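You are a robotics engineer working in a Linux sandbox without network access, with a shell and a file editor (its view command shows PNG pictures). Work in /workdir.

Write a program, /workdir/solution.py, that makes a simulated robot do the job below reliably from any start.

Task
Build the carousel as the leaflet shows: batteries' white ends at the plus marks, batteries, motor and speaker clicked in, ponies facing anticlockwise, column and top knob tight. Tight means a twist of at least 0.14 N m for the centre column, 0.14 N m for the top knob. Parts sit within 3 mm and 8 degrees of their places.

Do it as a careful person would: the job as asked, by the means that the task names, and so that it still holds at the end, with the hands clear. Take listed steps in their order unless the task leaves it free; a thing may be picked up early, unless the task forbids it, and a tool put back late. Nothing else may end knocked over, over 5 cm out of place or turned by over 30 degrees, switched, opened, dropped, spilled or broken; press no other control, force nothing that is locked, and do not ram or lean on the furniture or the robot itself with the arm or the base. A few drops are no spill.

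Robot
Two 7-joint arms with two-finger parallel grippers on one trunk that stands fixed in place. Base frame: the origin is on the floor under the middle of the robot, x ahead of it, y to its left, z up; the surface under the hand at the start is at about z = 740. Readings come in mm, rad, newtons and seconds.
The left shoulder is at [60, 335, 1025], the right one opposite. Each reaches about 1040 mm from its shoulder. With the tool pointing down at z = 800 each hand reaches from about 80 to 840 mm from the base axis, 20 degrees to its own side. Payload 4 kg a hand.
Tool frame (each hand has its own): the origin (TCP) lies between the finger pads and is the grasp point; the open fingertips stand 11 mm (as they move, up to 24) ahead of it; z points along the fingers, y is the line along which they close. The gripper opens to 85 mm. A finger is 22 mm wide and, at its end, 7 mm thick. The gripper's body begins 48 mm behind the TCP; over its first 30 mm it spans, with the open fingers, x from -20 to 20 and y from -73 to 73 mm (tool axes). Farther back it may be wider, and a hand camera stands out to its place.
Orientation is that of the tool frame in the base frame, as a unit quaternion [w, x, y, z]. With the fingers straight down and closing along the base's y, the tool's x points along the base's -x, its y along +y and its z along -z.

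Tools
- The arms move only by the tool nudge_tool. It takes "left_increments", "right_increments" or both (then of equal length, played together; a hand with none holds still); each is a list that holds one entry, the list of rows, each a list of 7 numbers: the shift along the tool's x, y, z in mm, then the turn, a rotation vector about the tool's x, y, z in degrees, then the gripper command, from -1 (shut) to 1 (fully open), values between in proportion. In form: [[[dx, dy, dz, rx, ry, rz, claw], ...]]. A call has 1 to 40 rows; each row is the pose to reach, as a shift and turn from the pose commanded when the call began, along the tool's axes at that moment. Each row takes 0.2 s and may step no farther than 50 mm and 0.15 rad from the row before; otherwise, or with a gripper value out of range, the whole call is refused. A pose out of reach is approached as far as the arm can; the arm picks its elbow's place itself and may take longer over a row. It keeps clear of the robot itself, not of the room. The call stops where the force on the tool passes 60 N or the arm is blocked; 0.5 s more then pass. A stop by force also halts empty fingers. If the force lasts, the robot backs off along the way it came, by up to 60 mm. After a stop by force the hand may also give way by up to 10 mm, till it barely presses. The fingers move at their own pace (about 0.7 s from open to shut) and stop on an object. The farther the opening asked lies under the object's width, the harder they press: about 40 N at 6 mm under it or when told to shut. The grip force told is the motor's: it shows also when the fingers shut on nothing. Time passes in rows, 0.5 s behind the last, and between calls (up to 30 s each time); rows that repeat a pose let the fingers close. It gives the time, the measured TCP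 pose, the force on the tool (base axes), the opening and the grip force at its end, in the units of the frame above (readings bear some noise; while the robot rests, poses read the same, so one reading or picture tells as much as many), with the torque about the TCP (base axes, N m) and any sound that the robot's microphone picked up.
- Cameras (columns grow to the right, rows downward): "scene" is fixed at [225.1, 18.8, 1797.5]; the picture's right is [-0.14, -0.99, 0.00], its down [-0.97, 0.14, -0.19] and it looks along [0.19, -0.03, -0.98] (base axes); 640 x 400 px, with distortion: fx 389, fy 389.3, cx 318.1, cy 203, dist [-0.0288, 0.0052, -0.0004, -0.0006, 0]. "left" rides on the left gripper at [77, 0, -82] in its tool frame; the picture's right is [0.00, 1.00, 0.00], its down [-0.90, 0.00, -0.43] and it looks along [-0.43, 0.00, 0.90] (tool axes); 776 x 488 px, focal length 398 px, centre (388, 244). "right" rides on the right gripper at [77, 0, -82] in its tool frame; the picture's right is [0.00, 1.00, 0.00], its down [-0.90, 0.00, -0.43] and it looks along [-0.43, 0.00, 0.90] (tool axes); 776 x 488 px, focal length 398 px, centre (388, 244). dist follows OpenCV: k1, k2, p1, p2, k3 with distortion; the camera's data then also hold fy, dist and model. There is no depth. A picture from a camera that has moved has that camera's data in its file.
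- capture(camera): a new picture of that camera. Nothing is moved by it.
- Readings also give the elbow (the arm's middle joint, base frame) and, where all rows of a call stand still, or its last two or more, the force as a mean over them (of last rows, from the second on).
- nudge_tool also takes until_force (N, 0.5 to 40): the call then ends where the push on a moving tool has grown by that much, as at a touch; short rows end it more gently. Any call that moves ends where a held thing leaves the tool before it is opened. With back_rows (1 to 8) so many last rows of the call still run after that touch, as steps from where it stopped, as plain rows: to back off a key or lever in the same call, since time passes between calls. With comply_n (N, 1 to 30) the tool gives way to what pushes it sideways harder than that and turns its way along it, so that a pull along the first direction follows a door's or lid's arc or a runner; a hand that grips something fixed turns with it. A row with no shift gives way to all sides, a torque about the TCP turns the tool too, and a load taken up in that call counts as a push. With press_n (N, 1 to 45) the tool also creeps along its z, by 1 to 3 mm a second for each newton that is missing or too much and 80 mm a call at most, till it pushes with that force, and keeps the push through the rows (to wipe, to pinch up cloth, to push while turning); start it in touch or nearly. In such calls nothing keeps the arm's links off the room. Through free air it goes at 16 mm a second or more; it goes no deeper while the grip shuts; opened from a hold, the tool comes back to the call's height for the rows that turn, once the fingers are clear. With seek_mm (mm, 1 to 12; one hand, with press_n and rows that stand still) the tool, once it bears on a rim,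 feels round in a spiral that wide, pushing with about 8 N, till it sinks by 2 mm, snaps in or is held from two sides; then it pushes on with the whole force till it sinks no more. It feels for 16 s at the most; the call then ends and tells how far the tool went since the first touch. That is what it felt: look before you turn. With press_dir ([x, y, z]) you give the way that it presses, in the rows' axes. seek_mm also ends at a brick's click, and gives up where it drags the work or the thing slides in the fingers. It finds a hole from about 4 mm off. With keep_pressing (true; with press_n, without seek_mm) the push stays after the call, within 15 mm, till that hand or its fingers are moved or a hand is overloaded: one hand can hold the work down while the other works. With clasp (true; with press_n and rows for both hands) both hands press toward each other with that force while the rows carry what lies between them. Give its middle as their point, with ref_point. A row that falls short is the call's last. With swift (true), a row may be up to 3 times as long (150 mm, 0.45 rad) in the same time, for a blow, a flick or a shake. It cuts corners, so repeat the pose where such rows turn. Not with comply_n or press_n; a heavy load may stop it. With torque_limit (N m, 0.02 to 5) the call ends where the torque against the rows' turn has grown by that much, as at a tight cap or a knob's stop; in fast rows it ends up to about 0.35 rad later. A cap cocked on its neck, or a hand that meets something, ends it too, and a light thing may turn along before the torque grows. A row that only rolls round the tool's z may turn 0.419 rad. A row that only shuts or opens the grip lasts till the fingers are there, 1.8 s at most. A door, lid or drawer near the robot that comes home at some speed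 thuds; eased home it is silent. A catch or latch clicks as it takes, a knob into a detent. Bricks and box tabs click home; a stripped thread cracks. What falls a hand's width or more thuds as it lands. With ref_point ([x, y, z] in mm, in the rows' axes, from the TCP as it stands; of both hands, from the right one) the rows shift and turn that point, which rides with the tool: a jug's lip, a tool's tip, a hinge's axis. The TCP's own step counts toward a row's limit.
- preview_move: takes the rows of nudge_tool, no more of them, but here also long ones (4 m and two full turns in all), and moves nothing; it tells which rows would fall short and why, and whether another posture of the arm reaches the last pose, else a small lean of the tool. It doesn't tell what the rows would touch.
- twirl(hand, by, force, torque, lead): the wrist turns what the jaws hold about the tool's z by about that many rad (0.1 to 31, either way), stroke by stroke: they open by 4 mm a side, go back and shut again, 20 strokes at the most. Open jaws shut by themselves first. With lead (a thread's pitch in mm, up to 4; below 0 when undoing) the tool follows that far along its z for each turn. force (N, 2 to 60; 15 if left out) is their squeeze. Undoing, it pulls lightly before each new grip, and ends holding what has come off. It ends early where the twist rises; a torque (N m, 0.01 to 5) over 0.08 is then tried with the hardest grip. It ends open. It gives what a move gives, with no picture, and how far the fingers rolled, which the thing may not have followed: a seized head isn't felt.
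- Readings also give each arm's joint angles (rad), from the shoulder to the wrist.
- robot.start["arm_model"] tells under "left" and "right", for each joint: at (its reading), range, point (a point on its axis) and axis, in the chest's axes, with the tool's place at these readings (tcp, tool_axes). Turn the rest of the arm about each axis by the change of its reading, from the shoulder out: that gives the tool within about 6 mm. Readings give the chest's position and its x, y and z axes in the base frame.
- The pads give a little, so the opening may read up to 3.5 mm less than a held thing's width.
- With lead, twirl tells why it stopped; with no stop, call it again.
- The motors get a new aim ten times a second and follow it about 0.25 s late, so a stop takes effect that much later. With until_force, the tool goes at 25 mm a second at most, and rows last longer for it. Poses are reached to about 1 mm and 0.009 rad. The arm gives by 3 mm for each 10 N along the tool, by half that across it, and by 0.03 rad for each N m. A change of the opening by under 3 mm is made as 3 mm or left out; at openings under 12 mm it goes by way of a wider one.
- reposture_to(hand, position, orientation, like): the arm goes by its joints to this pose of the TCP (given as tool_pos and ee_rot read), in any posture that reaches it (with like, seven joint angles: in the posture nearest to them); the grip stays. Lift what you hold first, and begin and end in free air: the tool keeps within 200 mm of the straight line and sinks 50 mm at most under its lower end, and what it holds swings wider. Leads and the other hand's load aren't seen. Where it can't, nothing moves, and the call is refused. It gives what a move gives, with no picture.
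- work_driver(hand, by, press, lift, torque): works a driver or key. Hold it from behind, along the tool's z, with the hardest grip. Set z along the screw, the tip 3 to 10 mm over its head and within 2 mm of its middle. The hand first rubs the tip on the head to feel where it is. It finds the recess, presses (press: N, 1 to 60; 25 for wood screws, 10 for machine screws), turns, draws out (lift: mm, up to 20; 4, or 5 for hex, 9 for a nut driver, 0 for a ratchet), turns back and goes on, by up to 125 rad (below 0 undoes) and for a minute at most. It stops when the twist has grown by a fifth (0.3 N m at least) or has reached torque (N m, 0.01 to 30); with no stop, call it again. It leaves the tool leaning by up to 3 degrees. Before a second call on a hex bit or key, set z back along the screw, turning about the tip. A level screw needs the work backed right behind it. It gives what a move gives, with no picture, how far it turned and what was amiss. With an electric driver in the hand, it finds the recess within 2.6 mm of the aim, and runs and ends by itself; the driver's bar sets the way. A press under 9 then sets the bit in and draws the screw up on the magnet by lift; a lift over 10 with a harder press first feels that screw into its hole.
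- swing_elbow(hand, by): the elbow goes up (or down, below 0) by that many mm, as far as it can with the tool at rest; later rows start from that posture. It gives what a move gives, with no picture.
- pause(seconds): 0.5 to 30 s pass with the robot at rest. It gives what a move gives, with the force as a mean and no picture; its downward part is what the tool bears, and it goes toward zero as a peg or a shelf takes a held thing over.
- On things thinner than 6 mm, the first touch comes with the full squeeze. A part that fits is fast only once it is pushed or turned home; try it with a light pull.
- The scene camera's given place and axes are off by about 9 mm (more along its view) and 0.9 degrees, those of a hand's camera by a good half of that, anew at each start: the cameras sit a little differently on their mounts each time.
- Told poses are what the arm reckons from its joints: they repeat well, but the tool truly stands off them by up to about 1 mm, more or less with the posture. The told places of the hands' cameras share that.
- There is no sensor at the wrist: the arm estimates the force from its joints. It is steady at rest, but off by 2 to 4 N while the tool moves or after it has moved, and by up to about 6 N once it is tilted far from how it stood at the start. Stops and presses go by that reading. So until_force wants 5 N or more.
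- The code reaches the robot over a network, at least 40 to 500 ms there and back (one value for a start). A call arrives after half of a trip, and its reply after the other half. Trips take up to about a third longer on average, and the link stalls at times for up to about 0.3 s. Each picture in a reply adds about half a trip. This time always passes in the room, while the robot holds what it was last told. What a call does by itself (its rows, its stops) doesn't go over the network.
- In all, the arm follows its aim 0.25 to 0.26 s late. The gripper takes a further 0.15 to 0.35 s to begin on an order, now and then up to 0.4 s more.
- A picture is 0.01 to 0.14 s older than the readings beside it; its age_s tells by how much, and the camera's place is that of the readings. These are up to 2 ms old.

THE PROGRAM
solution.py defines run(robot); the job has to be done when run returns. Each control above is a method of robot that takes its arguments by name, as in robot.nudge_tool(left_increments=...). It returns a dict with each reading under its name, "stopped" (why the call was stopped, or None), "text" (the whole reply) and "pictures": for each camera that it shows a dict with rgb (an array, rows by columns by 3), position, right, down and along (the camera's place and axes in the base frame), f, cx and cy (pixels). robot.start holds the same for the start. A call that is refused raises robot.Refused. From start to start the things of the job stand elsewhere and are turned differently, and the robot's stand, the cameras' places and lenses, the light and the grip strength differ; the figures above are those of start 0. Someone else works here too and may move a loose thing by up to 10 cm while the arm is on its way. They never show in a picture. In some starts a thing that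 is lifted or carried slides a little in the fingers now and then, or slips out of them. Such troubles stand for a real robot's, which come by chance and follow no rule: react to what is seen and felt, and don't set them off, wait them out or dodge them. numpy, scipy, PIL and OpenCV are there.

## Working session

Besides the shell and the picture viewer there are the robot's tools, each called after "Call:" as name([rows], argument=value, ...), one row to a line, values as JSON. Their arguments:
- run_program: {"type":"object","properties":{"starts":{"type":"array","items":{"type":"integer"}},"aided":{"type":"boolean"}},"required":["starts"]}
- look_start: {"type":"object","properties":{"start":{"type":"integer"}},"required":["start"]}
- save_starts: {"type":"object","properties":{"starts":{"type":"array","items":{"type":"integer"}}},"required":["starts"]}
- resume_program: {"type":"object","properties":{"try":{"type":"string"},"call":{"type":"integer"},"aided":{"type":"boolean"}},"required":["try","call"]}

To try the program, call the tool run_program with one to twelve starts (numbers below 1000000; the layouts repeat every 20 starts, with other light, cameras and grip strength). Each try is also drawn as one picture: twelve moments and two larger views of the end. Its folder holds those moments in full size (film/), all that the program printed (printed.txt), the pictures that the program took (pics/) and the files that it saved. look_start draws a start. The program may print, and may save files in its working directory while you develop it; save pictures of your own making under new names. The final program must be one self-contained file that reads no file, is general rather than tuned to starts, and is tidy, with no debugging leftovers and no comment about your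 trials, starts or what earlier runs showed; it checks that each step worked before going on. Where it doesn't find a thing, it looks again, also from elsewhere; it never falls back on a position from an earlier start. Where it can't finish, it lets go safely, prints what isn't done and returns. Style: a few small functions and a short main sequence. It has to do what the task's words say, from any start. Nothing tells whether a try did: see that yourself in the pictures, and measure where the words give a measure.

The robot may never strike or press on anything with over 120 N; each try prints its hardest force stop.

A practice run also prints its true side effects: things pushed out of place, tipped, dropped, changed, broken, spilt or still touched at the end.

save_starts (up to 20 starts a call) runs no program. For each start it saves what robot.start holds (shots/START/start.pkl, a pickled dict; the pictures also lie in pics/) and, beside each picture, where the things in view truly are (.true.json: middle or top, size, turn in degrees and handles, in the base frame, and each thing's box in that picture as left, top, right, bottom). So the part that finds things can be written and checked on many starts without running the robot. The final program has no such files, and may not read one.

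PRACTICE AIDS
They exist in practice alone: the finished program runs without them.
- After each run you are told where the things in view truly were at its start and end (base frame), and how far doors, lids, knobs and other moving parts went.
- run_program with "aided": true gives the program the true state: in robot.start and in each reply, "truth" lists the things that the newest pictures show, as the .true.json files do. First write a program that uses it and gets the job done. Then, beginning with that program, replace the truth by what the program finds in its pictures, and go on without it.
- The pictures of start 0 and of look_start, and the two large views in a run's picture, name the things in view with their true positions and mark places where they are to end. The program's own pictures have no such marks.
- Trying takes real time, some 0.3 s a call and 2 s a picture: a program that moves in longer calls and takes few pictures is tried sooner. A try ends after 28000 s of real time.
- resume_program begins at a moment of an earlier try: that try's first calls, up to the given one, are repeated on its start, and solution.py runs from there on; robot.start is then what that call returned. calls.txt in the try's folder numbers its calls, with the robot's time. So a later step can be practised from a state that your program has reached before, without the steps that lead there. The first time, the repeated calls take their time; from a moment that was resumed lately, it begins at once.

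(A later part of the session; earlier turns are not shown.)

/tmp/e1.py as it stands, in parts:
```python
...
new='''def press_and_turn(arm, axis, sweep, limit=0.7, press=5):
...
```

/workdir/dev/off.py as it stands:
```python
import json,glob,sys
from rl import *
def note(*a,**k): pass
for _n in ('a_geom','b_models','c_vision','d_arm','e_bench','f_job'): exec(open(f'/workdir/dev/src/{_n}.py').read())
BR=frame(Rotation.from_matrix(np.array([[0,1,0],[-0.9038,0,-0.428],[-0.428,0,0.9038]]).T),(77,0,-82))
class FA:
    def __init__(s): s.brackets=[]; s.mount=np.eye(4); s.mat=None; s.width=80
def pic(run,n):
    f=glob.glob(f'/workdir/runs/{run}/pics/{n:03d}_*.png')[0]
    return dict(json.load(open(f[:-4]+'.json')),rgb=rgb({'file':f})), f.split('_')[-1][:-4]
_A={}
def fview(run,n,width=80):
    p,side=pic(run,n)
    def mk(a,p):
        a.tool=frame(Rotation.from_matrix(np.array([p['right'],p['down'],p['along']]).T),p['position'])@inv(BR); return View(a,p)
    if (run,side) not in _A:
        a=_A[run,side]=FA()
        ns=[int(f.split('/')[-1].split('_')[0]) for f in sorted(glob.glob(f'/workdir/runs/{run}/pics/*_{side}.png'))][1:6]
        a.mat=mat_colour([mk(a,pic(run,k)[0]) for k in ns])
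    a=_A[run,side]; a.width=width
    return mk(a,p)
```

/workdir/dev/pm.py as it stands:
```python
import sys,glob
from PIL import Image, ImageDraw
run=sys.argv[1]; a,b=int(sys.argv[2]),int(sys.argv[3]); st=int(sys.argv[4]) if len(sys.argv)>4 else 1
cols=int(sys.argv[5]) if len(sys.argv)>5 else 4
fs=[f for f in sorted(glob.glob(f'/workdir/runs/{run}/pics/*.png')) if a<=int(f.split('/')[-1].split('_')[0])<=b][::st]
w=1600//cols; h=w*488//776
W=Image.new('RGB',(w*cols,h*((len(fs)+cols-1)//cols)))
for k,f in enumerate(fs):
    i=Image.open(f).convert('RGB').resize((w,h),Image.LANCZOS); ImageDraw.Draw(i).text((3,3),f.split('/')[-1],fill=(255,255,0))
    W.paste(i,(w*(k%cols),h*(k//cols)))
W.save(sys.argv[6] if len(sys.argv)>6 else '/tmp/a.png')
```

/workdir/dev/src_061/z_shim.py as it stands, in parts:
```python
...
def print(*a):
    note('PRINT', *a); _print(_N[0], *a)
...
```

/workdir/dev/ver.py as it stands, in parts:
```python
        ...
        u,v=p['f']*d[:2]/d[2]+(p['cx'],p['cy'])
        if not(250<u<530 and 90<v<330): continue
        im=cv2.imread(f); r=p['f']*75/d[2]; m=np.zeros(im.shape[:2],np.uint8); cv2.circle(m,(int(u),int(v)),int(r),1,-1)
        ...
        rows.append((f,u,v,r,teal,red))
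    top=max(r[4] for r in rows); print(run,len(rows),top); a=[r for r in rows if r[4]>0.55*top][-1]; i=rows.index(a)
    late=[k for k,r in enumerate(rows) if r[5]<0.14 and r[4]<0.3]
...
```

View /tmp/v1.png

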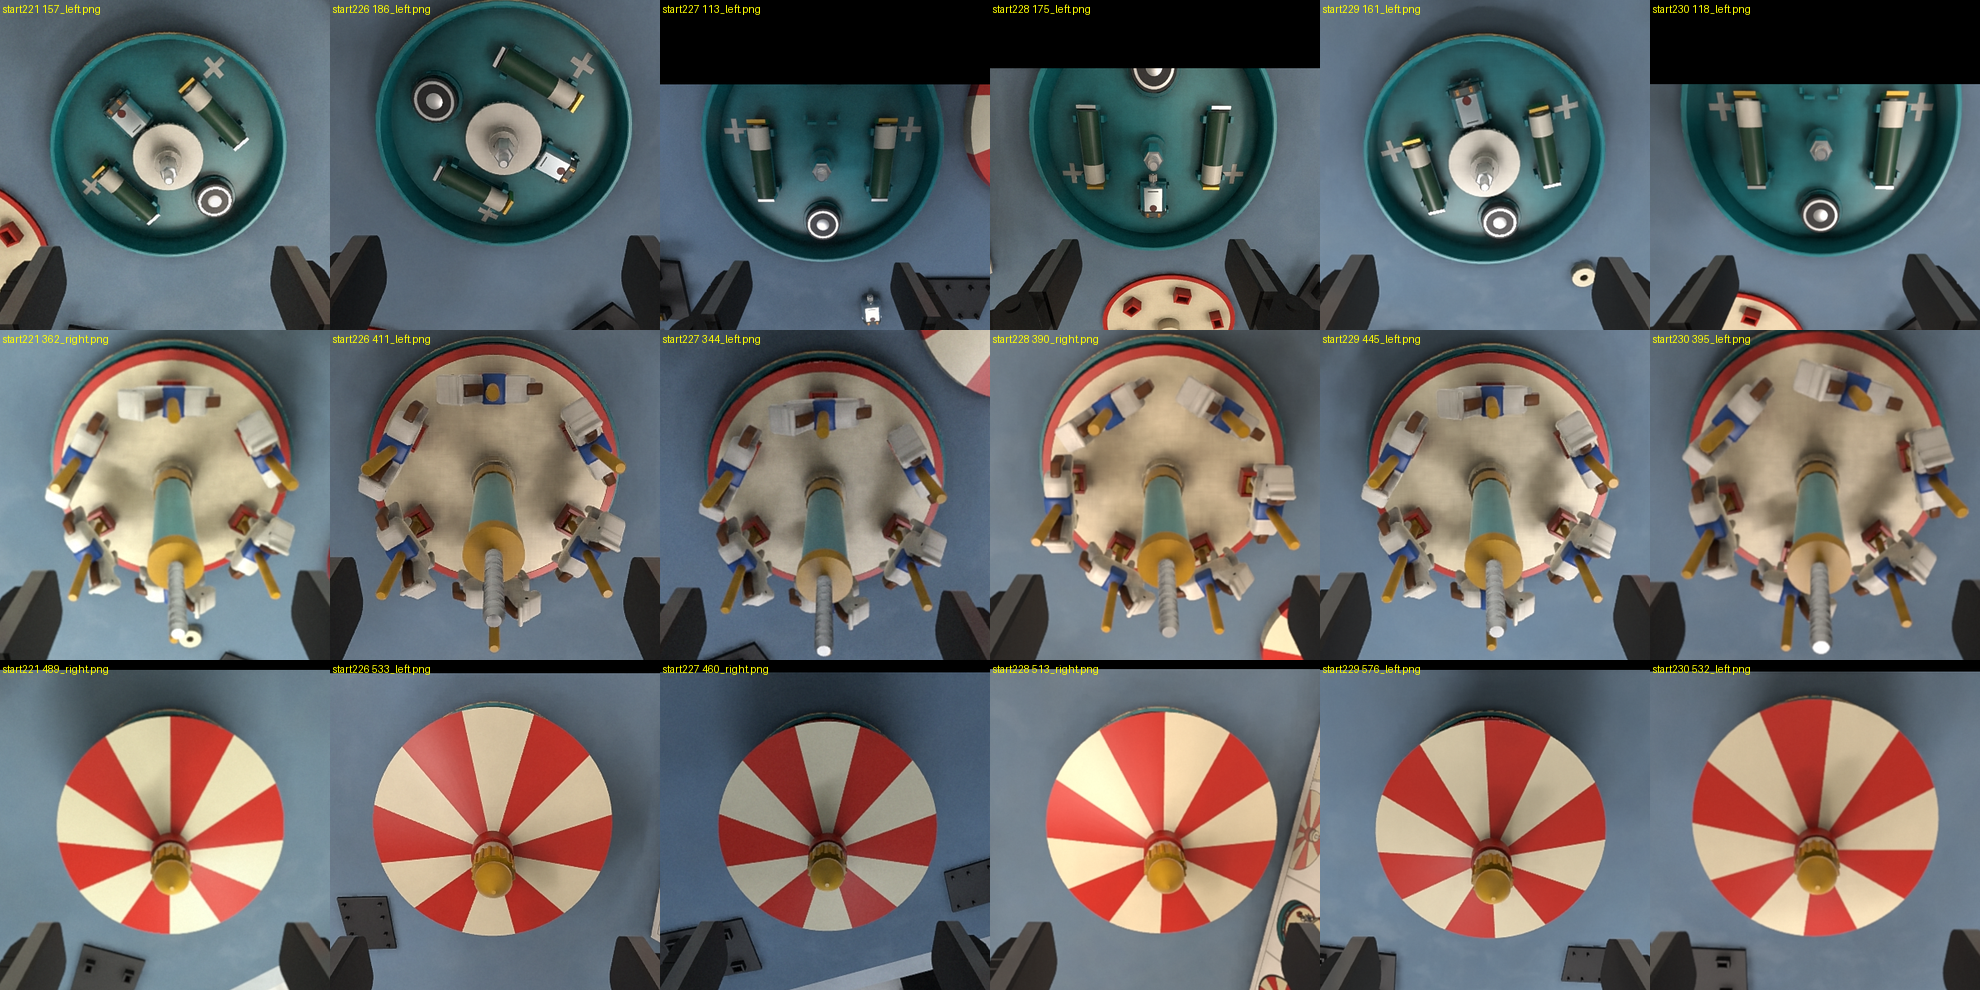

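Call:
run_program(starts=[231,232,233,234,235,236])

```text
start 231: the program ran to its end; ended at 965 s after 442 calls; force stops 0; side effects: none; picture: runs/062_start231/film.png
truly, at the start (base frame, mm): carousel base middle [515.0, -47.0, 768.0], turned -109.0 degrees; crown gear middle [396.0, -288.0, 748.0], turned -68.0 degrees; turntable middle [612.0, 247.0, 748.0], turned 136.0 degrees; pony middle [351.0, 257.0, 787.0], turned -91.0 degrees; pony middle [350.0, 191.0, 787.0], turned -91.0 degrees; pony middle [348.0, 125.0, 787.0], turned -91.0 degrees; pony middle [401.0, 256.0, 787.0], turned -91.0 degrees; pony middle [400.0, 190.0, 787.0], turned -91.0 degrees; pony middle [398.0, 124.0, 787.0], turned -91.0 degrees; striped canopy middle [546.0, -261.0, 760.0], turned -94.0 degrees; collar middle [511.0, -396.0, 744.0], turned 97.0 degrees; battery middle [324.0, -326.0, 747.0], turned -142.0 degrees; battery middle [400.0, -379.0, 747.0], turned -166.0 degrees; carousel motor middle [300.0, -47.0, 747.0], turned -67.0 degrees; speaker middle [375.0, -64.0, 746.0], turned -110.0 degrees; centre column middle [636.0, -403.0, 801.0], turned -93.0 degrees
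truly, at the end (base frame, mm): carousel base middle [515.0, -48.0, 768.0], turned -110.0 degrees; turntable middle [515.0, -48.0, 778.0], turned -170.0 degrees; pony middle [480.0, -7.0, 816.0], turned -140.0 degrees; pony middle [568.0, -39.0, 816.0], turned 100.0 degrees; pony middle [549.0, -90.0, 816.0], turned 39.0 degrees; pony middle [533.0, 2.0, 816.0], turned 161.0 degrees; pony middle [461.0, -57.0, 816.0], turned -79.0 degrees; pony middle [496.0, -99.0, 816.0], turned -21.0 degrees; striped canopy middle [514.0, -49.0, 872.0], turned -51.0 degrees; collar middle [514.0, -49.0, 896.0], turned 89.0 degrees; battery middle [500.0, -89.0, 755.0], turned -110.0 degrees; carousel motor middle [549.0, -61.0, 752.0], turned -110.0 degrees; speaker middle [468.0, -31.0, 750.0], turned -175.0 degrees; centre column middle [515.0, -48.0, 847.0], turned -96.0 degrees; top knob middle [515.0, -48.0, 915.0], turned -177.0 degrees; green plug middle [477.0, 530.0, 747.0], turned -90.0 degrees
The centre column is tight, at a twist of 0.39 N m.
The top knob is tight, at a twist of 0.23 N m.
The carousel is built.

start 232: the program ran to its end; ended at 1029 s after 451 calls; force stops 0; side effects: none; picture: runs/062_start232/film.png
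truly, at the start (base frame, mm): carousel base middle [519.0, 21.0, 768.0], turned -93.0 degrees; crown gear middle [683.0, -119.0, 748.0], turned -150.0 degrees; turntable middle [609.0, 234.0, 748.0], turned -96.0 degrees; pony middle [418.0, 289.0, 787.0], turned -91.0 degrees; pony middle [417.0, 223.0, 787.0], turned -91.0 degrees; pony middle [416.0, 157.0, 787.0], turned -91.0 degrees; pony middle [468.0, 288.0, 787.0], turned -91.0 degrees; pony middle [467.0, 222.0, 787.0], turned -91.0 degrees; pony middle [466.0, 156.0, 787.0], turned -91.0 degrees; striped canopy middle [541.0, -231.0, 760.0], turned -84.0 degrees; collar middle [627.0, -455.0, 744.0], turned -132.0 degrees; battery middle [395.0, 5.0, 747.0], turned -23.0 degrees; battery middle [525.0, -349.0, 747.0], turned -57.0 degrees; carousel motor middle [344.0, 51.0, 747.0], turned -148.0 degrees; speaker middle [360.0, 161.0, 746.0], turned -77.0 degrees; centre column middle [690.0, -364.0, 801.0], turned -110.0 degrees
truly, at the end (base frame, mm): carousel base middle [521.0, 21.0, 768.0], turned -91.0 degrees; turntable middle [521.0, 21.0, 778.0], turned -91.0 degrees; pony middle [522.0, 75.0, 816.0], turned 180.0 degrees; pony middle [474.0, -5.0, 816.0], turned -59.0 degrees; pony middle [567.0, -6.0, 816.0], turned 60.0 degrees; pony middle [474.0, 49.0, 816.0], turned -120.0 degrees; pony middle [520.0, -32.0, 816.0], turned 0.0 degrees; striped canopy middle [520.0, 21.0, 872.0], turned -32.0 degrees; centre column middle [521.0, 21.0, 847.0], turned -92.0 degrees; top knob middle [521.0, 21.0, 915.0], turned -42.0 degrees; green plug middle [527.0, 580.0, 747.0], turned -90.0 degrees; bridge plate middle [497.0, -645.0, 746.0], turned -93.0 degrees; winch case middle [597.0,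 -640.0, 763.0], turned -88.0 degrees; pony stand middle [442.0, 222.0, 747.0], turned -91.0 degrees
The centre column is tight, at a twist of 0.22 N m.
The top knob is tight, at a twist of 0.30 N m.
The carousel is built.

start 233: the program ran to its end; ended at 1142 s after 486 calls; force stops 0; side effects: none; picture: runs/062_start233/film.png
truly, at the start (base frame, mm): carousel base middle [539.0, 146.0, 768.0], turned 81.0 degrees; crown gear middle [383.0, -9.0, 748.0], turned -1.0 degrees; turntable middle [532.0, 365.0, 748.0], turned -85.0 degrees; pony middle [297.0, 335.0, 787.0], turned -93.0 degrees; pony middle [294.0, 269.0, 787.0], turned -93.0 degrees; pony middle [291.0, 203.0, 787.0], turned -93.0 degrees; pony middle [346.0, 333.0, 787.0], turned -93.0 degrees; pony middle [344.0, 267.0, 787.0], turned -93.0 degrees; pony middle [341.0, 201.0, 787.0], turned -93.0 degrees; striped canopy middle [618.0, -83.0, 760.0], turned -90.0 degrees; collar middle [450.0, -160.0, 744.0], turned -21.0 degrees; battery middle [376.0, -139.0, 747.0], turned -66.0 degrees; battery middle [473.0, -51.0, 751.0], turned 31.0 degrees; carousel motor middle [285.0, 52.0, 747.0], turned 45.0 degrees; speaker middle [375.0, 127.0, 746.0], turned -17.0 degrees; centre column middle [602.0, -217.0, 801.0], turned -93.0 degrees
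truly, at the end (base frame, mm): carousel base middle [545.0, 144.0, 768.0], turned 72.0 degrees; turntable middle [545.0, 145.0, 778.0], turned -108.0 degrees; striped canopy middle [545.0, 144.0, 872.0], turned -50.0 degrees; collar middle [545.0, 144.0, 896.0], turned 4.0 degrees; top knob middle [545.0, 144.0, 915.0], turned 96.0 degrees; bridge plate middle [447.0, -495.0, 746.0], turned -93.0 degrees; winch case middle [547.0, -490.0, 763.0], turned -88.0 degrees; pony stand middle [318.0, 268.0, 747.0], turned -93.0 degrees
The centre column is tight, at a twist of 0.23 N m.
The top knob is tight, at a twist of 0.33 N m.
The carousel is built.

start 234: the program ran to its end; ended at 1262 s after 534 calls; force stops 0; side effects: none; picture: runs/062_start234/film.png
truly, at the start (base frame, mm): carousel base middle [694.0, 55.0, 768.0], turned -92.0 degrees; crown gear middle [606.0, -397.0, 748.0], turned 132.0 degrees; turntable middle [709.0, 265.0, 748.0], turned -106.0 degrees; pony middle [445.0, 308.0, 787.0], turned -73.0 degrees; pony middle [465.0, 245.0, 787.0], turned -73.0 degrees; pony middle [484.0, 182.0, 787.0], turned -73.0 degrees; pony middle [493.0, 323.0, 787.0], turned -73.0 degrees; pony middle [513.0, 260.0, 787.0], turned -73.0 degrees; pony middle [532.0, 197.0, 787.0], turned -73.0 degrees; striped canopy middle [656.0, -193.0, 760.0], turned 176.0 degrees; collar middle [786.0, -328.0, 744.0], turned 64.0 degrees; battery middle [454.0, -170.0, 747.0], turned -82.0 degrees; battery middle [465.0, -231.0, 747.0], turned 90.0 degrees; carousel motor middle [430.0, -42.0, 747.0], turned 163.0 degrees; speaker middle [524.0, 54.0, 746.0], turned 167.0 degrees; centre column middle [704.0, -337.0, 801.0], turned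 -114.0 degrees
truly, at the end (base frame, mm): carousel base middle [661.0, 74.0, 768.0], turned -93.0 degrees; turntable middle [661.0, 74.0, 778.0], turned -153.0 degrees; pony middle [613.0, 49.0, 816.0], turned -62.0 degrees; pony middle [659.0, 20.0, 816.0], turned -2.0 degrees; striped canopy middle [662.0, 74.0, 872.0], turned -154.0 degrees; collar middle [662.0, 74.0, 896.0], turned 105.0 degrees; top knob middle [661.0, 74.0, 915.0], turned -73.0 degrees; bridge plate middle [597.0, -595.0, 746.0], turned -93.0 degrees; green plug middle [627.0, 630.0, 747.0], turned -90.0 degrees; winch case middle [697.0, -590.0, 763.0], turned -88.0 degrees; pony stand middle [488.0, 253.0, 747.0], turned -73.0 degrees
The centre column is tight, at a twist of 0.35 N m.
The top knob is tight, at a twist of 0.26 N m.
The carousel is built.

start 235: the program ran to its end; ended at 1217 s after 495 calls; force stops 0; side effects: none; picture: runs/062_start235/film.png
truly, at the start (base frame, mm): carousel base middle [562.0, 24.0, 768.0], turned -75.0 degrees; crown gear middle [703.0, -225.0, 748.0], turned -73.0 degrees; turntable middle [595.0, 292.0, 748.0], turned -24.0 degrees; pony middle [397.0, 327.0, 787.0], turned -94.0 degrees; pony middle [392.0, 261.0, 787.0], turned -94.0 degrees; pony middle [388.0, 196.0, 787.0], turned -94.0 degrees; pony middle [447.0, 324.0, 787.0], turned -94.0 degrees; pony middle [442.0, 258.0, 787.0], turned -94.0 degrees; pony middle [438.0, 192.0, 787.0], turned -94.0 degrees; striped canopy middle [559.0, -214.0, 760.0], turned 4.0 degrees; collar middle [604.0, -436.0, 744.0], turned 146.0 degrees; battery middle [359.0, 71.0, 747.0], turned -20.0 degrees; battery middle [417.0, -395.0, 747.0], turned 11.0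 degrees; carousel motor middle [354.0, -47.0, 747.0], turned -17.0 degrees; speaker middle [431.0, -39.0, 746.0], turned 0.0 degrees; centre column middle [557.0, -372.0, 801.0], turned -110.0 degrees
truly, at the end (base frame, mm): carousel base middle [562.0, 24.0, 768.0], turned -78.0 degrees; turntable middle [562.0, 24.0, 778.0], turned -78.0 degrees; pony middle [551.0, 76.0, 816.0], turned -168.0 degrees; pony middle [522.0, -13.0, 816.0], turned -48.0 degrees; pony middle [510.0, 40.0, 816.0], turned -108.0 degrees; pony middle [614.0, 7.0, 816.0], turned 71.0 degrees; striped canopy middle [562.0, 23.0, 872.0], turned 36.0 degrees; collar middle [562.0, 23.0, 896.0], turned 136.0 degrees; centre column middle [562.0, 24.0, 847.0], turned -102.0 degrees; top knob middle [562.0, 24.0, 915.0], turned -142.0 degrees; green plug middle [527.0, 580.0, 747.0], turned -90.0 degrees; bridge plate middle [497.0, -645.0, 746.0], turned -93.0 degrees; winch case middle [597.0, -640.0, 763.0], turned -88.0 degrees; pony stand middle [417.0, 260.0, 747.0], turned -94.0 degrees
Trouble: the fingers missed the crown gear.
The centre column is tight, at a twist of 0.21 N m.
The top knob is tight, at a twist of 0.18 N m.
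The carousel is built.

start 236: the program ran to its end; ended at 1087 s after 485 calls; force stops 0; side effects: none; picture: runs/062_start236/film.png
truly, at the start (base frame, mm): carousel base middle [588.0, 94.0, 768.0], turned -105.0 degrees; crown gear middle [381.0, -200.0, 748.0], turned 165.0 degrees; turntable middle [627.0, 325.0, 748.0], turned -34.0 degrees; pony middle [331.0, 269.0, 787.0], turned -87.0 degrees; pony middle [335.0, 203.0, 787.0], turned -87.0 degrees; pony middle [338.0, 137.0, 787.0], turned -87.0 degrees; pony middle [381.0, 271.0, 787.0], turned -87.0 degrees; pony middle [385.0, 205.0, 787.0], turned -87.0 degrees; pony middle [388.0, 139.0, 787.0], turned -87.0 degrees; striped canopy middle [600.0, -154.0, 760.0], turned -76.0 degrees; collar middle [468.0, -150.0, 744.0], turned 171.0 degrees; battery middle [501.0, -376.0, 747.0], turned 150.0 degrees; battery middle [391.0, -278.0, 747.0], turned 90.0 degrees; carousel motor middle [407.0, -32.0, 747.0], turned 101.0 degrees; speaker middle [443.0, 110.0, 746.0], turned 165.0 degrees; centre column middle [665.0, -296.0, 801.0], turned -95.0 degrees
truly, at the end (base frame, mm): carousel base middle [592.0, 94.0, 768.0], turned -102.0 degrees; turntable middle [592.0, 93.0, 778.0], turned 18.0 degrees; striped canopy middle [593.0, 93.0, 872.0], turned -52.0 degrees; collar middle [592.0, 93.0, 896.0], turned 178.0 degrees; centre column middle [592.0, 94.0, 847.0], turned -71.0 degrees; top knob middle [592.0, 94.0, 915.0], turned 173.0 degrees; bridge plate middle [497.0, -595.0, 746.0], turned -93.0 degrees; green plug middle [527.0, 630.0, 747.0], turned -90.0 degrees; winch case middle [597.0, -590.0, 763.0], turned -88.0 degrees
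Trouble: the fingers missed the crown gear.
The centre column is tight, at a twist of 0.24 N m.
The top knob is tight, at a twist of 0.22 N m.
The carousel is built.
```

```bash
cd /workdir/dev; python - <<'E'
s=open('ver.py').read()
s=s.replace("a=[r for r in rows if r[4]>0.55*top][-1]","a=[r for r in rows if r[4]>0.27*top][-1]").replace("250<u<530 and 90<v<330","150<u<630 and 60<v<400")
open('ver.py','w').write(s)
E
python ver.py 062_start231:515:-48 062_start232:521:21 062_start233:543:145 062_start234:661:74 062_start235:562:24 062_start236:591:94 && cp /tmp/a.png /tmp/v2.png; python ver.py 061_start227:555:89 061_start228:640:12 061_start230:625:182 && cp /tmp/a.png /tmp/v3.png
```

```text
062_start231 59 0.9643518727691682
062_start232 64 0.876265763222285
062_start233 66 0.9563053883702194
062_start234 60 0.6376924197542855
062_start235 65 0.914377855415211
062_start236 60 0.9074684859711742
061_start227 63 0.9666260999812769
061_start228 59 0.8349185797520043
061_start230 64 0.9252392621018077
```

View /tmp/v2.png

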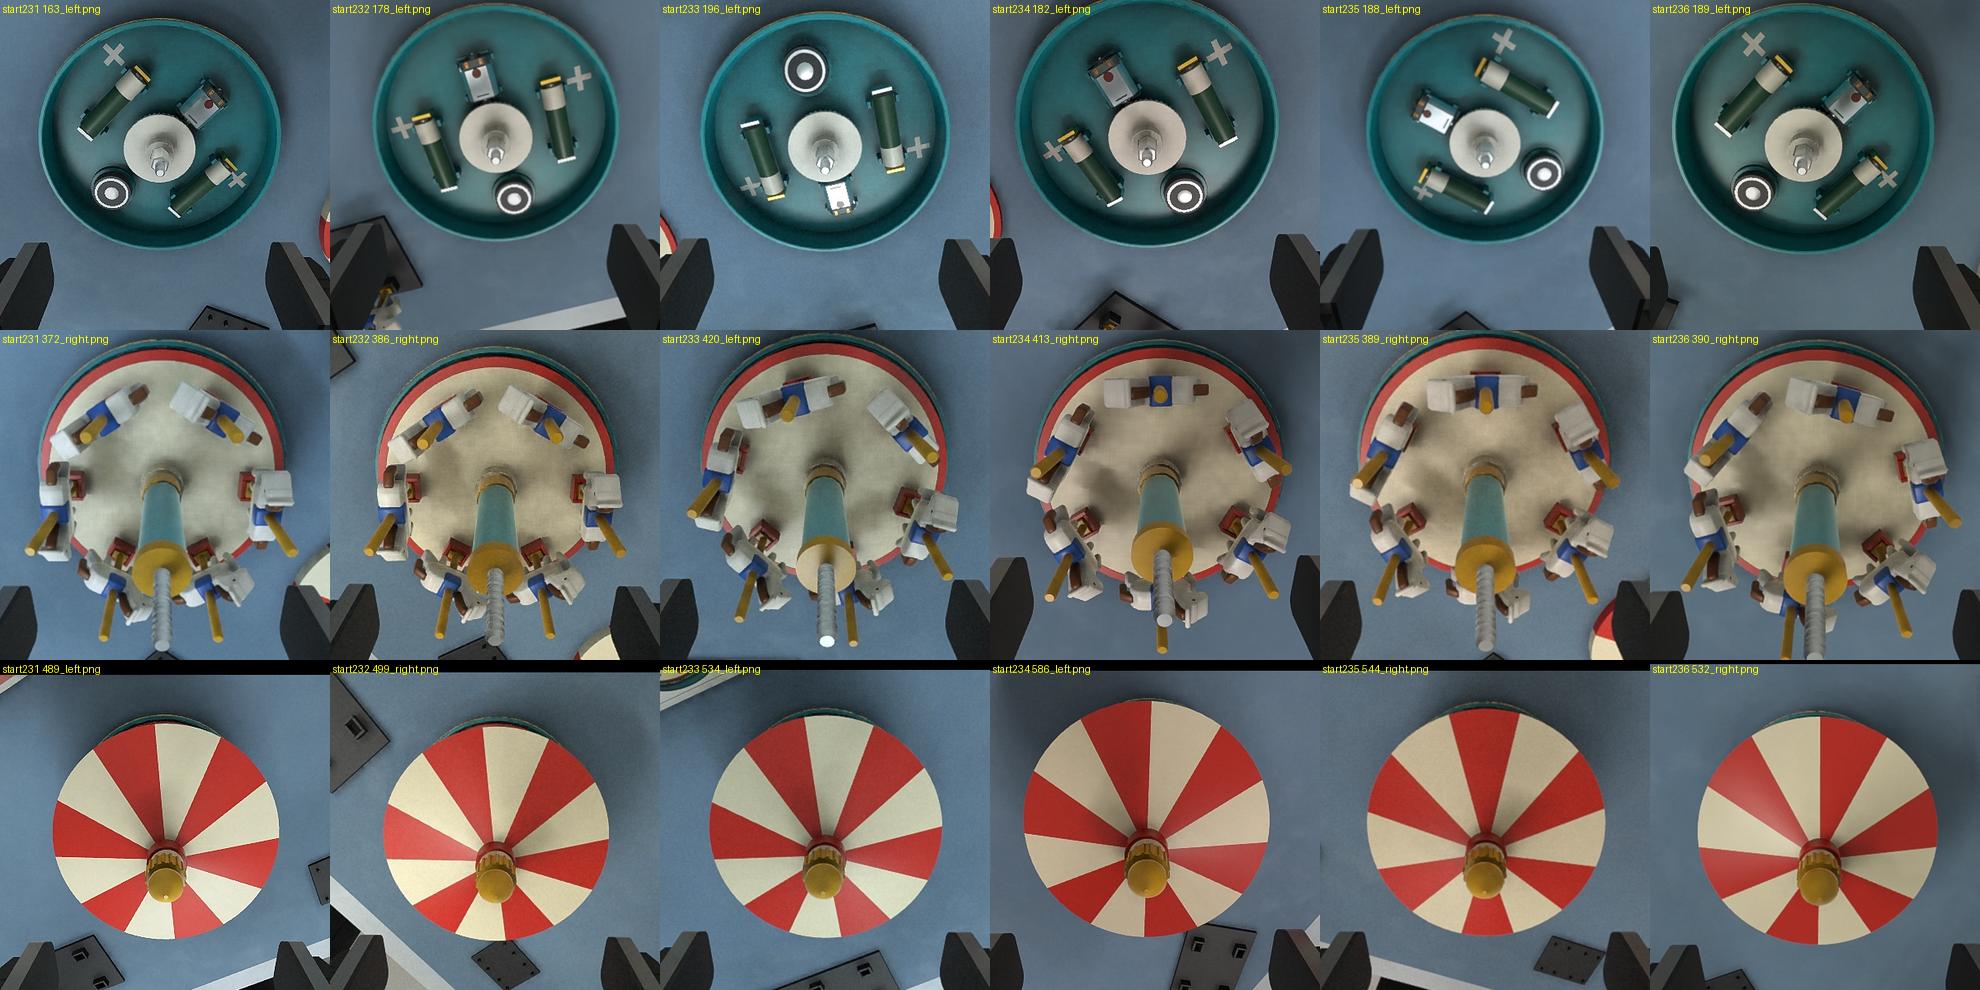

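View /tmp/v3.png

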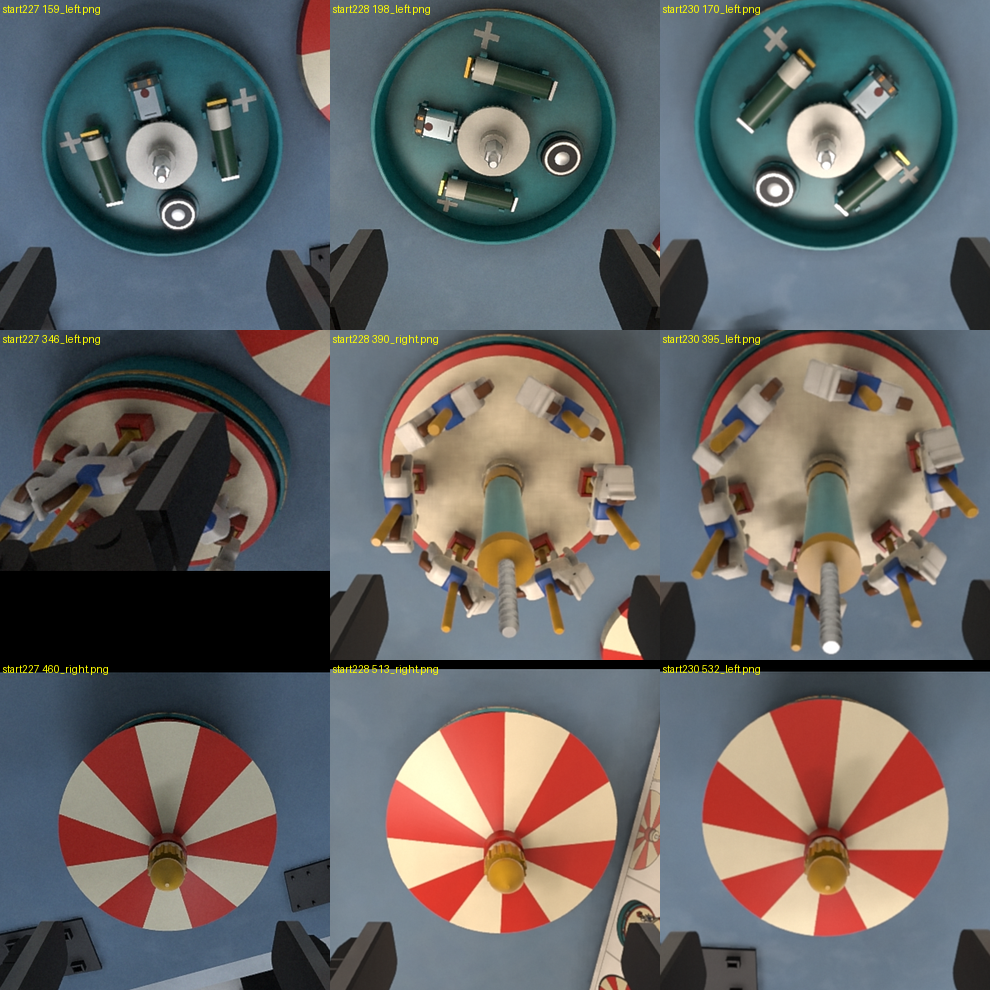

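```bash
cd /workdir/dev; python pm.py 062_start235 143 178 1 4 /tmp/g1.png; python pm.py 062_start236 143 178 1 4 /tmp/g2.png; python -c "
from PIL import Image
a,b=Image.open('/tmp/g1.png'),Image.open('/tmp/g2.png'); W=Image.new('RGB',(1600,a.height+b.height)); W.paste(a,(0,0)); W.paste(b,(0,a.height)); W.save('/tmp/g.png'); print(W.size)"
```

```text
(1600, 1506)
```

View /tmp/g.png

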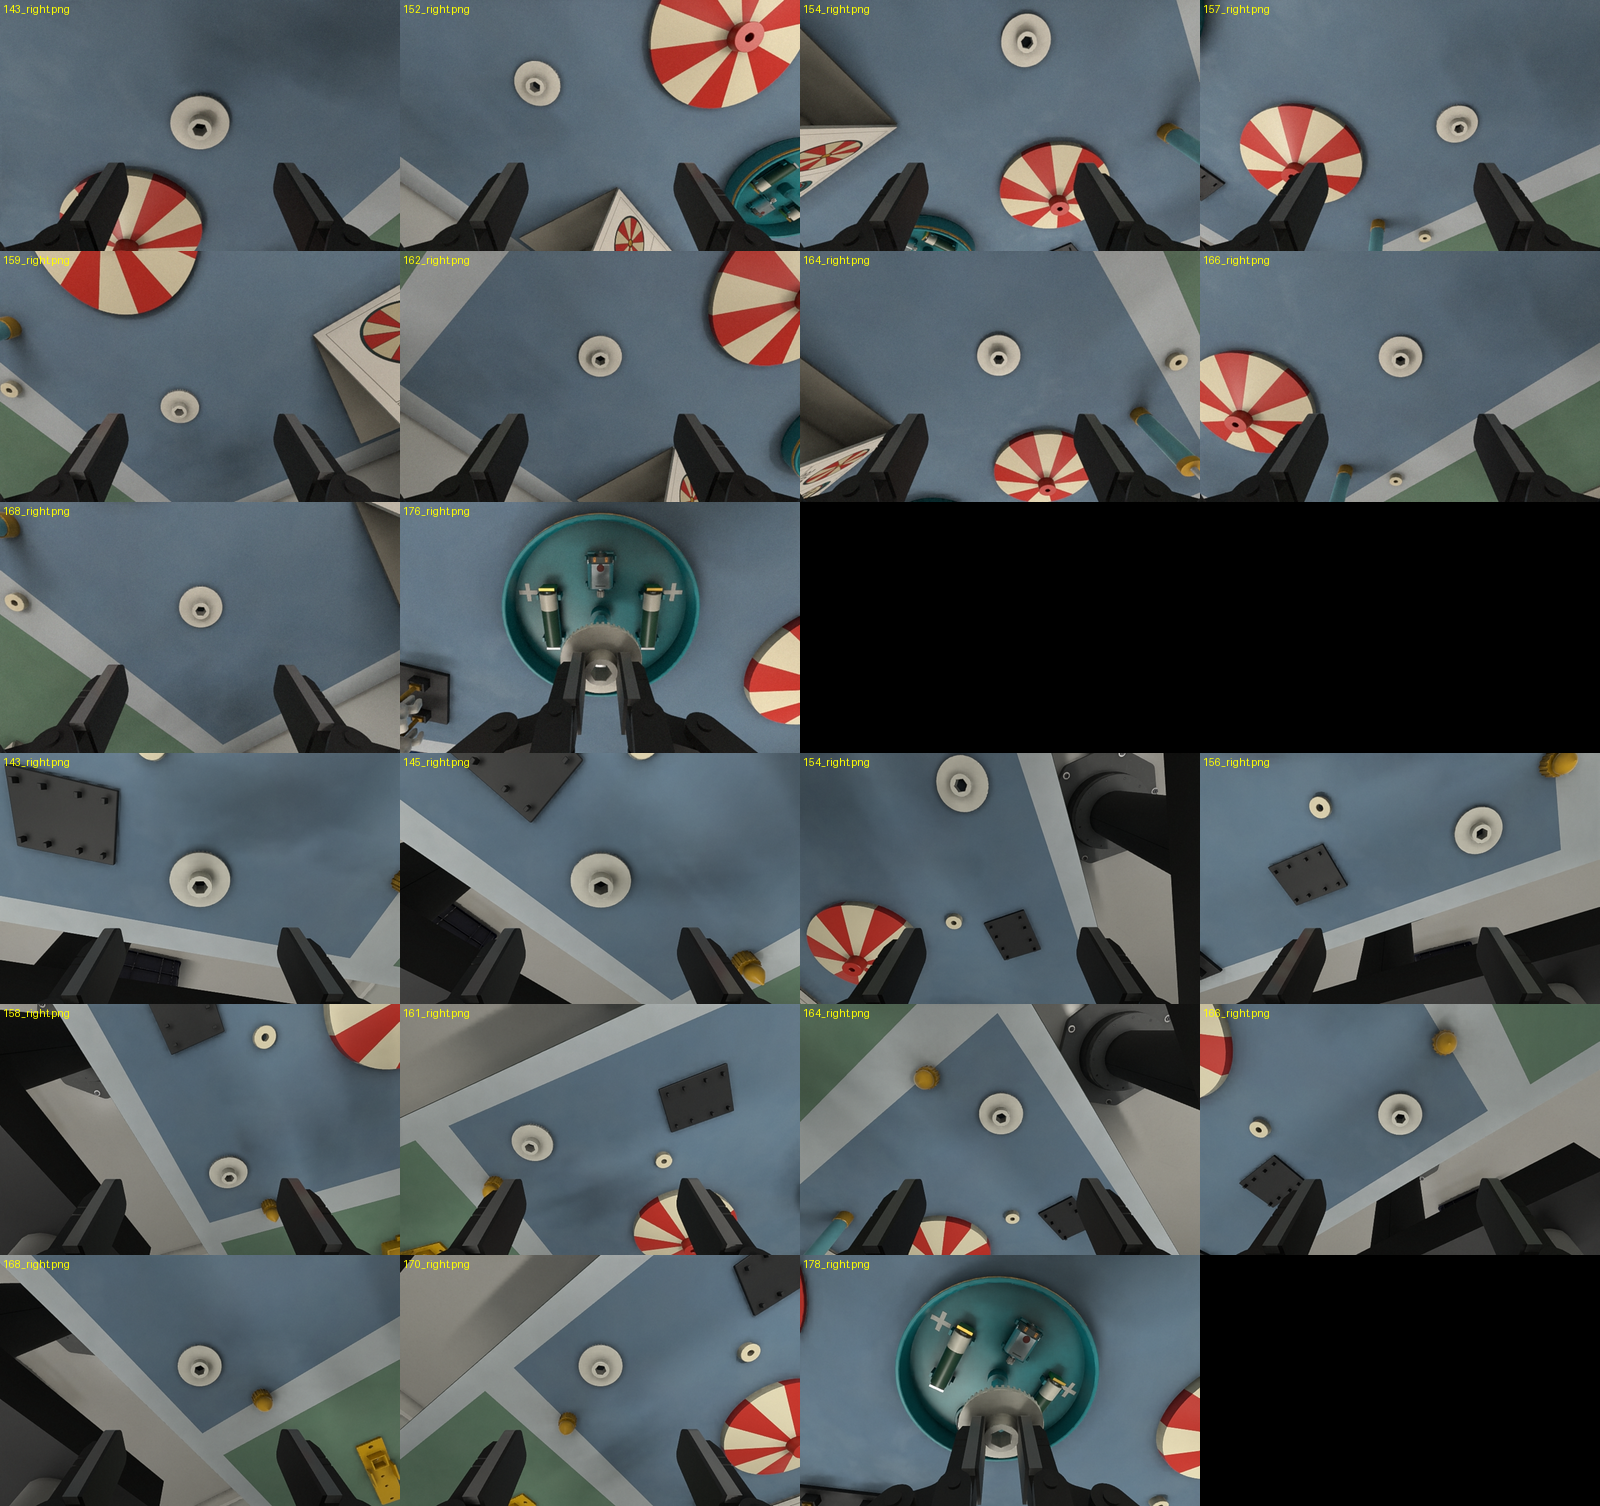

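Call:
run_program(starts=[237,238,239,240,242,243])

```text
start 237: the program ran to its end; ended at 1304 s after 600 calls; force stops 0; side effects: none; picture: runs/063_start237/film.png
truly, at the start (base frame, mm): carousel base middle [555.0, 71.0, 768.0], turned -180.0 degrees; crown gear middle [477.0, -344.0, 748.0], turned 164.0 degrees; turntable middle [570.0, 329.0, 748.0], turned -127.0 degrees; pony middle [357.0, 323.0, 787.0], turned -80.0 degrees; pony middle [369.0, 258.0, 787.0], turned -80.0 degrees; pony middle [380.0, 193.0, 787.0], turned -80.0 degrees; pony middle [407.0, 332.0, 787.0], turned -80.0 degrees; pony middle [418.0, 267.0, 787.0], turned -80.0 degrees; pony middle [429.0, 202.0, 787.0], turned -80.0 degrees; striped canopy middle [540.0, -155.0, 760.0], turned -95.0 degrees; collar middle [291.0, -309.0, 744.0], turned 25.0 degrees; battery middle [349.0, 51.0, 747.0], turned 84.0 degrees; battery middle [277.0, -145.0, 747.0], turned -55.0 degrees; carousel motor middle [424.0, -21.0, 747.0], turned 178.0 degrees; speaker middle [412.0, 55.0, 746.0], turned 123.0 degrees; centre column middle [630.0, -300.0, 801.0], turned -80.0 degrees
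truly, at the end (base frame, mm): carousel base middle [547.0, 157.0, 768.0], turned 176.0 degrees; turntable middle [547.0, 157.0, 778.0], turned -125.0 degrees; pony middle [493.0, 158.0, 816.0], turned -95.0 degrees; striped canopy middle [547.0, 157.0, 872.0], turned -88.0 degrees; collar middle [546.0, 157.0, 896.0], turned 61.0 degrees; top knob middle [547.0, 157.0, 915.0], turned -162.0 degrees; bridge plate middle [447.0, -595.0, 746.0], turned -93.0 degrees; green plug middle [477.0, 630.0, 747.0], turned -90.0 degrees; winch case middle [547.0, -590.0, 763.0], turned -88.0 degrees; pony stand middle [393.0, 262.0, 747.0], turned -80.0 degrees
Trouble: the base is not where it was.
The centre column is tight, at a twist of 0.23 N m.
Trouble: the pony is not in its place.
The top knob is tight, at a twist of 0.18 N m.
The carousel is built.

start 238: the program ran to its end; ended at 987 s after 438 calls; force stops 0; side effects: none; picture: runs/063_start238/film.png
truly, at the start (base frame, mm): carousel base middle [607.0, -37.0, 768.0], turned -87.0 degrees; crown gear middle [471.0, -511.0, 748.0], turned -43.0 degrees; turntable middle [679.0, 168.0, 748.0], turned -170.0 degrees; pony middle [446.0, 267.0, 787.0], turned -103.0 degrees; pony middle [431.0, 202.0, 787.0], turned -103.0 degrees; pony middle [416.0, 138.0, 787.0], turned -103.0 degrees; pony middle [495.0, 255.0, 787.0], turned -103.0 degrees; pony middle [479.0, 191.0, 787.0], turned -103.0 degrees; pony middle [464.0, 127.0, 787.0], turned -103.0 degrees; striped canopy middle [601.0, -282.0, 760.0], turned 7.0 degrees; collar middle [569.0, -437.0, 744.0], turned 70.0 degrees; battery middle [555.0, 103.0, 747.0], turned -142.0 degrees; battery middle [467.0, 59.0,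 747.0], turned -94.0 degrees; carousel motor middle [440.0, -74.0, 747.0], turned -125.0 degrees; speaker middle [420.0, -22.0, 746.0], turned 171.0 degrees; centre column middle [561.0, -396.0, 801.0], turned -79.0 degrees
truly, at the end (base frame, mm): carousel base middle [610.0, -37.0, 768.0], turned -91.0 degrees; turntable middle [610.0, -37.0, 778.0], turned 148.0 degrees; pony middle [564.0, -9.0, 816.0], turned -121.0 degrees; pony middle [562.0, -63.0, 816.0], turned -61.0 degrees; pony middle [609.0, -91.0, 816.0], turned -1.0 degrees; pony middle [657.0, -11.0, 816.0], turned 119.0 degrees; pony middle [611.0, 17.0, 816.0], turned 179.0 degrees; pony middle [656.0, -65.0, 816.0], turned 58.0 degrees; striped canopy middle [609.0, -37.0, 872.0], turned 26.0 degrees; collar middle [609.0, -37.0, 896.0], turned 110.0 degrees; centre column middle [610.0, -37.0, 847.0], turned -74.0 degrees; top knob middle [610.0, -37.0, 915.0], turned 125.0 degrees; green plug middle [577.0, 530.0, 747.0], turned -90.0 degrees; bridge plate middle [547.0, -695.0, 746.0], turned -93.0 degrees; winch case middle [647.0, -690.0, 763.0], turned -88.0 degrees
The centre column is tight, at a twist of 0.32 N m.
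The top knob is tight, at a twist of 0.18 N m.
The carousel is built.

start 239: the program ran to its end; ended at 1568 s after 625 calls; force stops 0; side effects: none; picture: runs/063_start239/film.png
truly, at the start (base frame, mm): carousel base middle [620.0, -33.0, 768.0], turned 0.0 degrees; crown gear middle [660.0, -448.0, 748.0], turned 5.0 degrees; turntable middle [601.0, 165.0, 748.0], turned -94.0 degrees; pony middle [391.0, 238.0, 787.0], turned -107.0 degrees; pony middle [372.0, 175.0, 787.0], turned -107.0 degrees; pony middle [353.0, 112.0, 787.0], turned -107.0 degrees; pony middle [439.0, 224.0, 787.0], turned -107.0 degrees; pony middle [420.0, 160.0, 787.0], turned -107.0 degrees; pony middle [401.0, 97.0, 787.0], turned -107.0 degrees; striped canopy middle [618.0, -260.0, 760.0], turned 91.0 degrees; collar middle [334.0, -165.0, 744.0], turned 87.0 degrees; battery middle [484.0, -532.0, 747.0], turned 146.0 degrees; battery middle [407.0, -362.0, 747.0], turned 92.0 degrees; carousel motor middle [492.0, -191.0, 747.0], turned -59.0 degrees; speaker middle [484.0, -107.0, 746.0], turned 19.0 degrees; centre column middle [472.0, -354.0, 801.0], turned -81.0 degrees
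truly, at the end (base frame, mm): carousel base middle [624.0, -31.0, 768.0], turned -2.0 degrees; turntable middle [624.0, -32.0, 778.0], turned 177.0 degrees; pony middle [599.0, 16.0, 816.0], turned -152.0 degrees; pony middle [595.0, -77.0, 816.0], turned -33.0 degrees; pony middle [677.0, -34.0, 816.0], turned 87.0 degrees; pony middle [570.0, -29.0, 816.0], turned -94.0 degrees; pony middle [649.0, -79.0, 816.0], turned 28.0 degrees; striped canopy middle [623.0, -31.0, 872.0], turned 112.0 degrees; centre column middle [624.0, -31.0, 847.0], turned -73.0 degrees; top knob middle [624.0, -31.0, 915.0], turned -119.0 degrees; green plug middle [527.0, 530.0, 747.0], turned -90.0 degrees; bridge plate middle [497.0, -695.0, 746.0], turned -93.0 degrees; winch case middle [597.0, -690.0, 763.0], turned -88.0 degrees
Trouble: the crown gear slipped out of the fingers.
The centre column is tight, at a twist of 0.22 N m.
Trouble: the pony slipped out of the fingers.
Trouble: the collar slipped out of the fingers.
The top knob is tight, at a twist of 0.26 N m.
The carousel is built.

start 240: the program ran to its end; ended at 1115 s after 520 calls; force stops 0; side effects: none; picture: runs/063_start240/film.png
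truly, at the start (base frame, mm): carousel base middle [552.0, -60.0, 768.0], turned -90.0 degrees; crown gear middle [448.0, -318.0, 748.0], turned -99.0 degrees; turntable middle [569.0, 299.0, 748.0], turned 47.0 degrees; pony middle [342.0, 152.0, 787.0], turned -90.0 degrees; pony middle [342.0, 86.0, 787.0], turned -90.0 degrees; pony middle [341.0, 20.0, 787.0], turned -90.0 degrees; pony middle [392.0, 152.0, 787.0], turned -90.0 degrees; pony middle [392.0, 86.0, 787.0], turned -90.0 degrees; pony middle [391.0, 20.0, 787.0], turned -90.0 degrees; striped canopy middle [635.0, -257.0, 760.0], turned 4.0 degrees; collar middle [522.0, -263.0, 744.0], turned -144.0 degrees; battery middle [472.0, -379.0, 747.0], turned 91.0 degrees; battery middle [478.0, -187.0, 747.0], turned 169.0 degrees; carousel motor middle [396.0, -77.0, 747.0], turned -140.0 degrees; speaker middle [608.0, 78.0, 746.0], turned 71.0 degrees; centre column middle [655.0, -382.0, 801.0], turned -74.0 degrees
truly, at the end (base frame, mm): carousel base middle [556.0, -59.0, 768.0], turned -92.0 degrees; turntable middle [556.0, -59.0, 778.0], turned 28.0 degrees; pony middle [555.0, -4.0, 816.0], turned 178.0 degrees; pony middle [602.0, -87.0, 816.0], turned 59.0 degrees; pony middle [555.0, -113.0, 816.0], turned -1.0 degrees; pony middle [603.0, -33.0, 816.0], turned 118.0 degrees; pony middle [508.0, -33.0, 816.0], turned -122.0 degrees; pony middle [510.0, -87.0, 816.0], turned -62.0 degrees; striped canopy middle [556.0, -59.0, 872.0], turned 15.0 degrees; centre column middle [556.0, -59.0, 847.0], turned -72.0 degrees; top knob middle [556.0, -58.0, 915.0], turned 166.0 degrees; green plug middle [527.0, 530.0, 747.0], turned -90.0 degrees; bridge plate middle [497.0, -695.0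, 746.0], turned -93.0 degrees; winch case middle [597.0, -690.0, 763.0], turned -88.0 degrees
The centre column is tight, at a twist of 0.25 N m.
The top knob is tight, at a twist of 0.17 N m.
The carousel is built.

start 242: the program ran to its end; ended at 1059 s after 506 calls; force stops 0; side effects: none; picture: runs/063_start242/film.png
truly, at the start (base frame, mm): carousel base middle [614.0, -86.0, 768.0], turned -92.0 degrees; crown gear middle [482.0, -496.0, 748.0], turned 129.0 degrees; turntable middle [642.0, 117.0, 748.0], turned 18.0 degrees; pony middle [453.0, 282.0, 787.0], turned -88.0 degrees; pony middle [455.0, 216.0, 787.0], turned -88.0 degrees; pony middle [458.0, 150.0, 787.0], turned -88.0 degrees; pony middle [503.0, 284.0, 787.0], turned -88.0 degrees; pony middle [505.0, 218.0, 787.0], turned -88.0 degrees; pony middle [508.0, 152.0, 787.0], turned -88.0 degrees; striped canopy middle [652.0, -278.0, 760.0], turned 175.0 degrees; collar middle [501.0, -415.0, 744.0], turned 83.0 degrees; battery middle [438.0, 69.0, 747.0], turned 85.0 degrees; battery middle [531.0, -287.0, 747.0], turned -13.0 degrees; carousel motor middle [385.0, -185.0, 747.0], turned 13.0 degrees; speaker middle [416.0, -98.0, 746.0], turned 41.0 degrees; centre column middle [539.0, -375.0, 801.0], turned -106.0 degrees
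truly, at the end (base frame, mm): carousel base middle [614.0, -83.0, 768.0], turned -100.0 degrees; turntable middle [614.0, -83.0, 778.0], turned -40.0 degrees; pony middle [564.0, -101.0, 816.0], turned -69.0 degrees; pony middle [624.0, -30.0, 816.0], turned 170.0 degrees; pony middle [573.0, -48.0, 816.0], turned -129.0 degrees; pony middle [656.0, -118.0, 816.0], turned 50.0 degrees; striped canopy middle [614.0, -83.0, 872.0], turned -164.0 degrees; collar middle [614.0, -83.0, 896.0], turned 117.0 degrees; centre column middle [614.0, -83.0, 847.0], turned -108.0 degrees; top knob middle [614.0, -83.0, 915.0], turned 160.0 degrees; green plug middle [577.0, 530.0, 747.0], turned -90.0 degrees; bridge plate middle [547.0, -695.0, 746.0], turned -93.0 degrees; winch case middle [647.0, -690.0, 763.0], turned -88.0 degrees
The centre column is tight, at a twist of 0.25 N m.
The top knob is tight, at a twist of 0.19 N m.
The carousel is built.

start 243: the program ran to its end; ended at 1035 s after 464 calls; force stops 0; side effects: none; picture: runs/063_start243/film.png
truly, at the start (base frame, mm): carousel base middle [488.0, 45.0, 768.0], turned -86.0 degrees; crown gear middle [657.0, -129.0, 748.0], turned 3.0 degrees; turntable middle [533.0, 260.0, 748.0], turned -135.0 degrees; pony middle [312.0, 308.0, 787.0], turned -90.0 degrees; pony middle [312.0, 242.0, 787.0], turned -90.0 degrees; pony middle [312.0, 176.0, 787.0], turned -90.0 degrees; pony middle [362.0, 308.0, 787.0], turned -90.0 degrees; pony middle [362.0, 242.0, 787.0], turned -90.0 degrees; pony middle [362.0, 176.0, 787.0], turned -90.0 degrees; striped canopy middle [505.0, -136.0, 760.0], turned -178.0 degrees; collar middle [622.0, -265.0, 744.0], turned -153.0 degrees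; battery middle [297.0, -232.0, 747.0], turned -57.0 degrees; battery middle [651.0, 53.0, 747.0], turned -112.0 degrees; carousel motor middle [334.0, -31.0, 747.0], turned 97.0 degrees; speaker middle [323.0, 34.0, 746.0], turned -152.0 degrees; centre column middle [494.0, -248.0, 801.0], turned -55.0 degrees
truly, at the end (base frame, mm): carousel base middle [487.0, 39.0, 768.0], turned -86.0 degrees; turntable middle [487.0, 39.0, 778.0], turned 153.0 degrees; pony middle [439.0, 63.0, 816.0], turned -116.0 degrees; pony middle [535.0, 15.0, 816.0], turned 62.0 degrees; pony middle [532.0, 69.0, 816.0], turned 124.0 degrees; pony middle [484.0, 93.0, 816.0], turned -175.0 degrees; pony middle [442.0, 9.0, 816.0], turned -56.0 degrees; striped canopy middle [487.0, 40.0, 872.0], turned -151.0 degrees; collar middle [487.0, 39.0, 896.0], turned -123.0 degrees; centre column middle [487.0, 39.0, 847.0], turned -60.0 degrees; top knob middle [487.0, 39.0, 915.0], turned 148.0 degrees; bridge plate middle [447.0, -595.0, 746.0], turned -93.0 degrees; winch case middle [547.0, -590.0, 763.0], turned -88.0 degrees; pony stand middle [337.0, 241.0, 747.0], turned -90.0 degrees
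The centre column is tight, at a twist of 0.23 N m.
The top knob is tight, at a twist of 0.17 N m.
The carousel is built.
```

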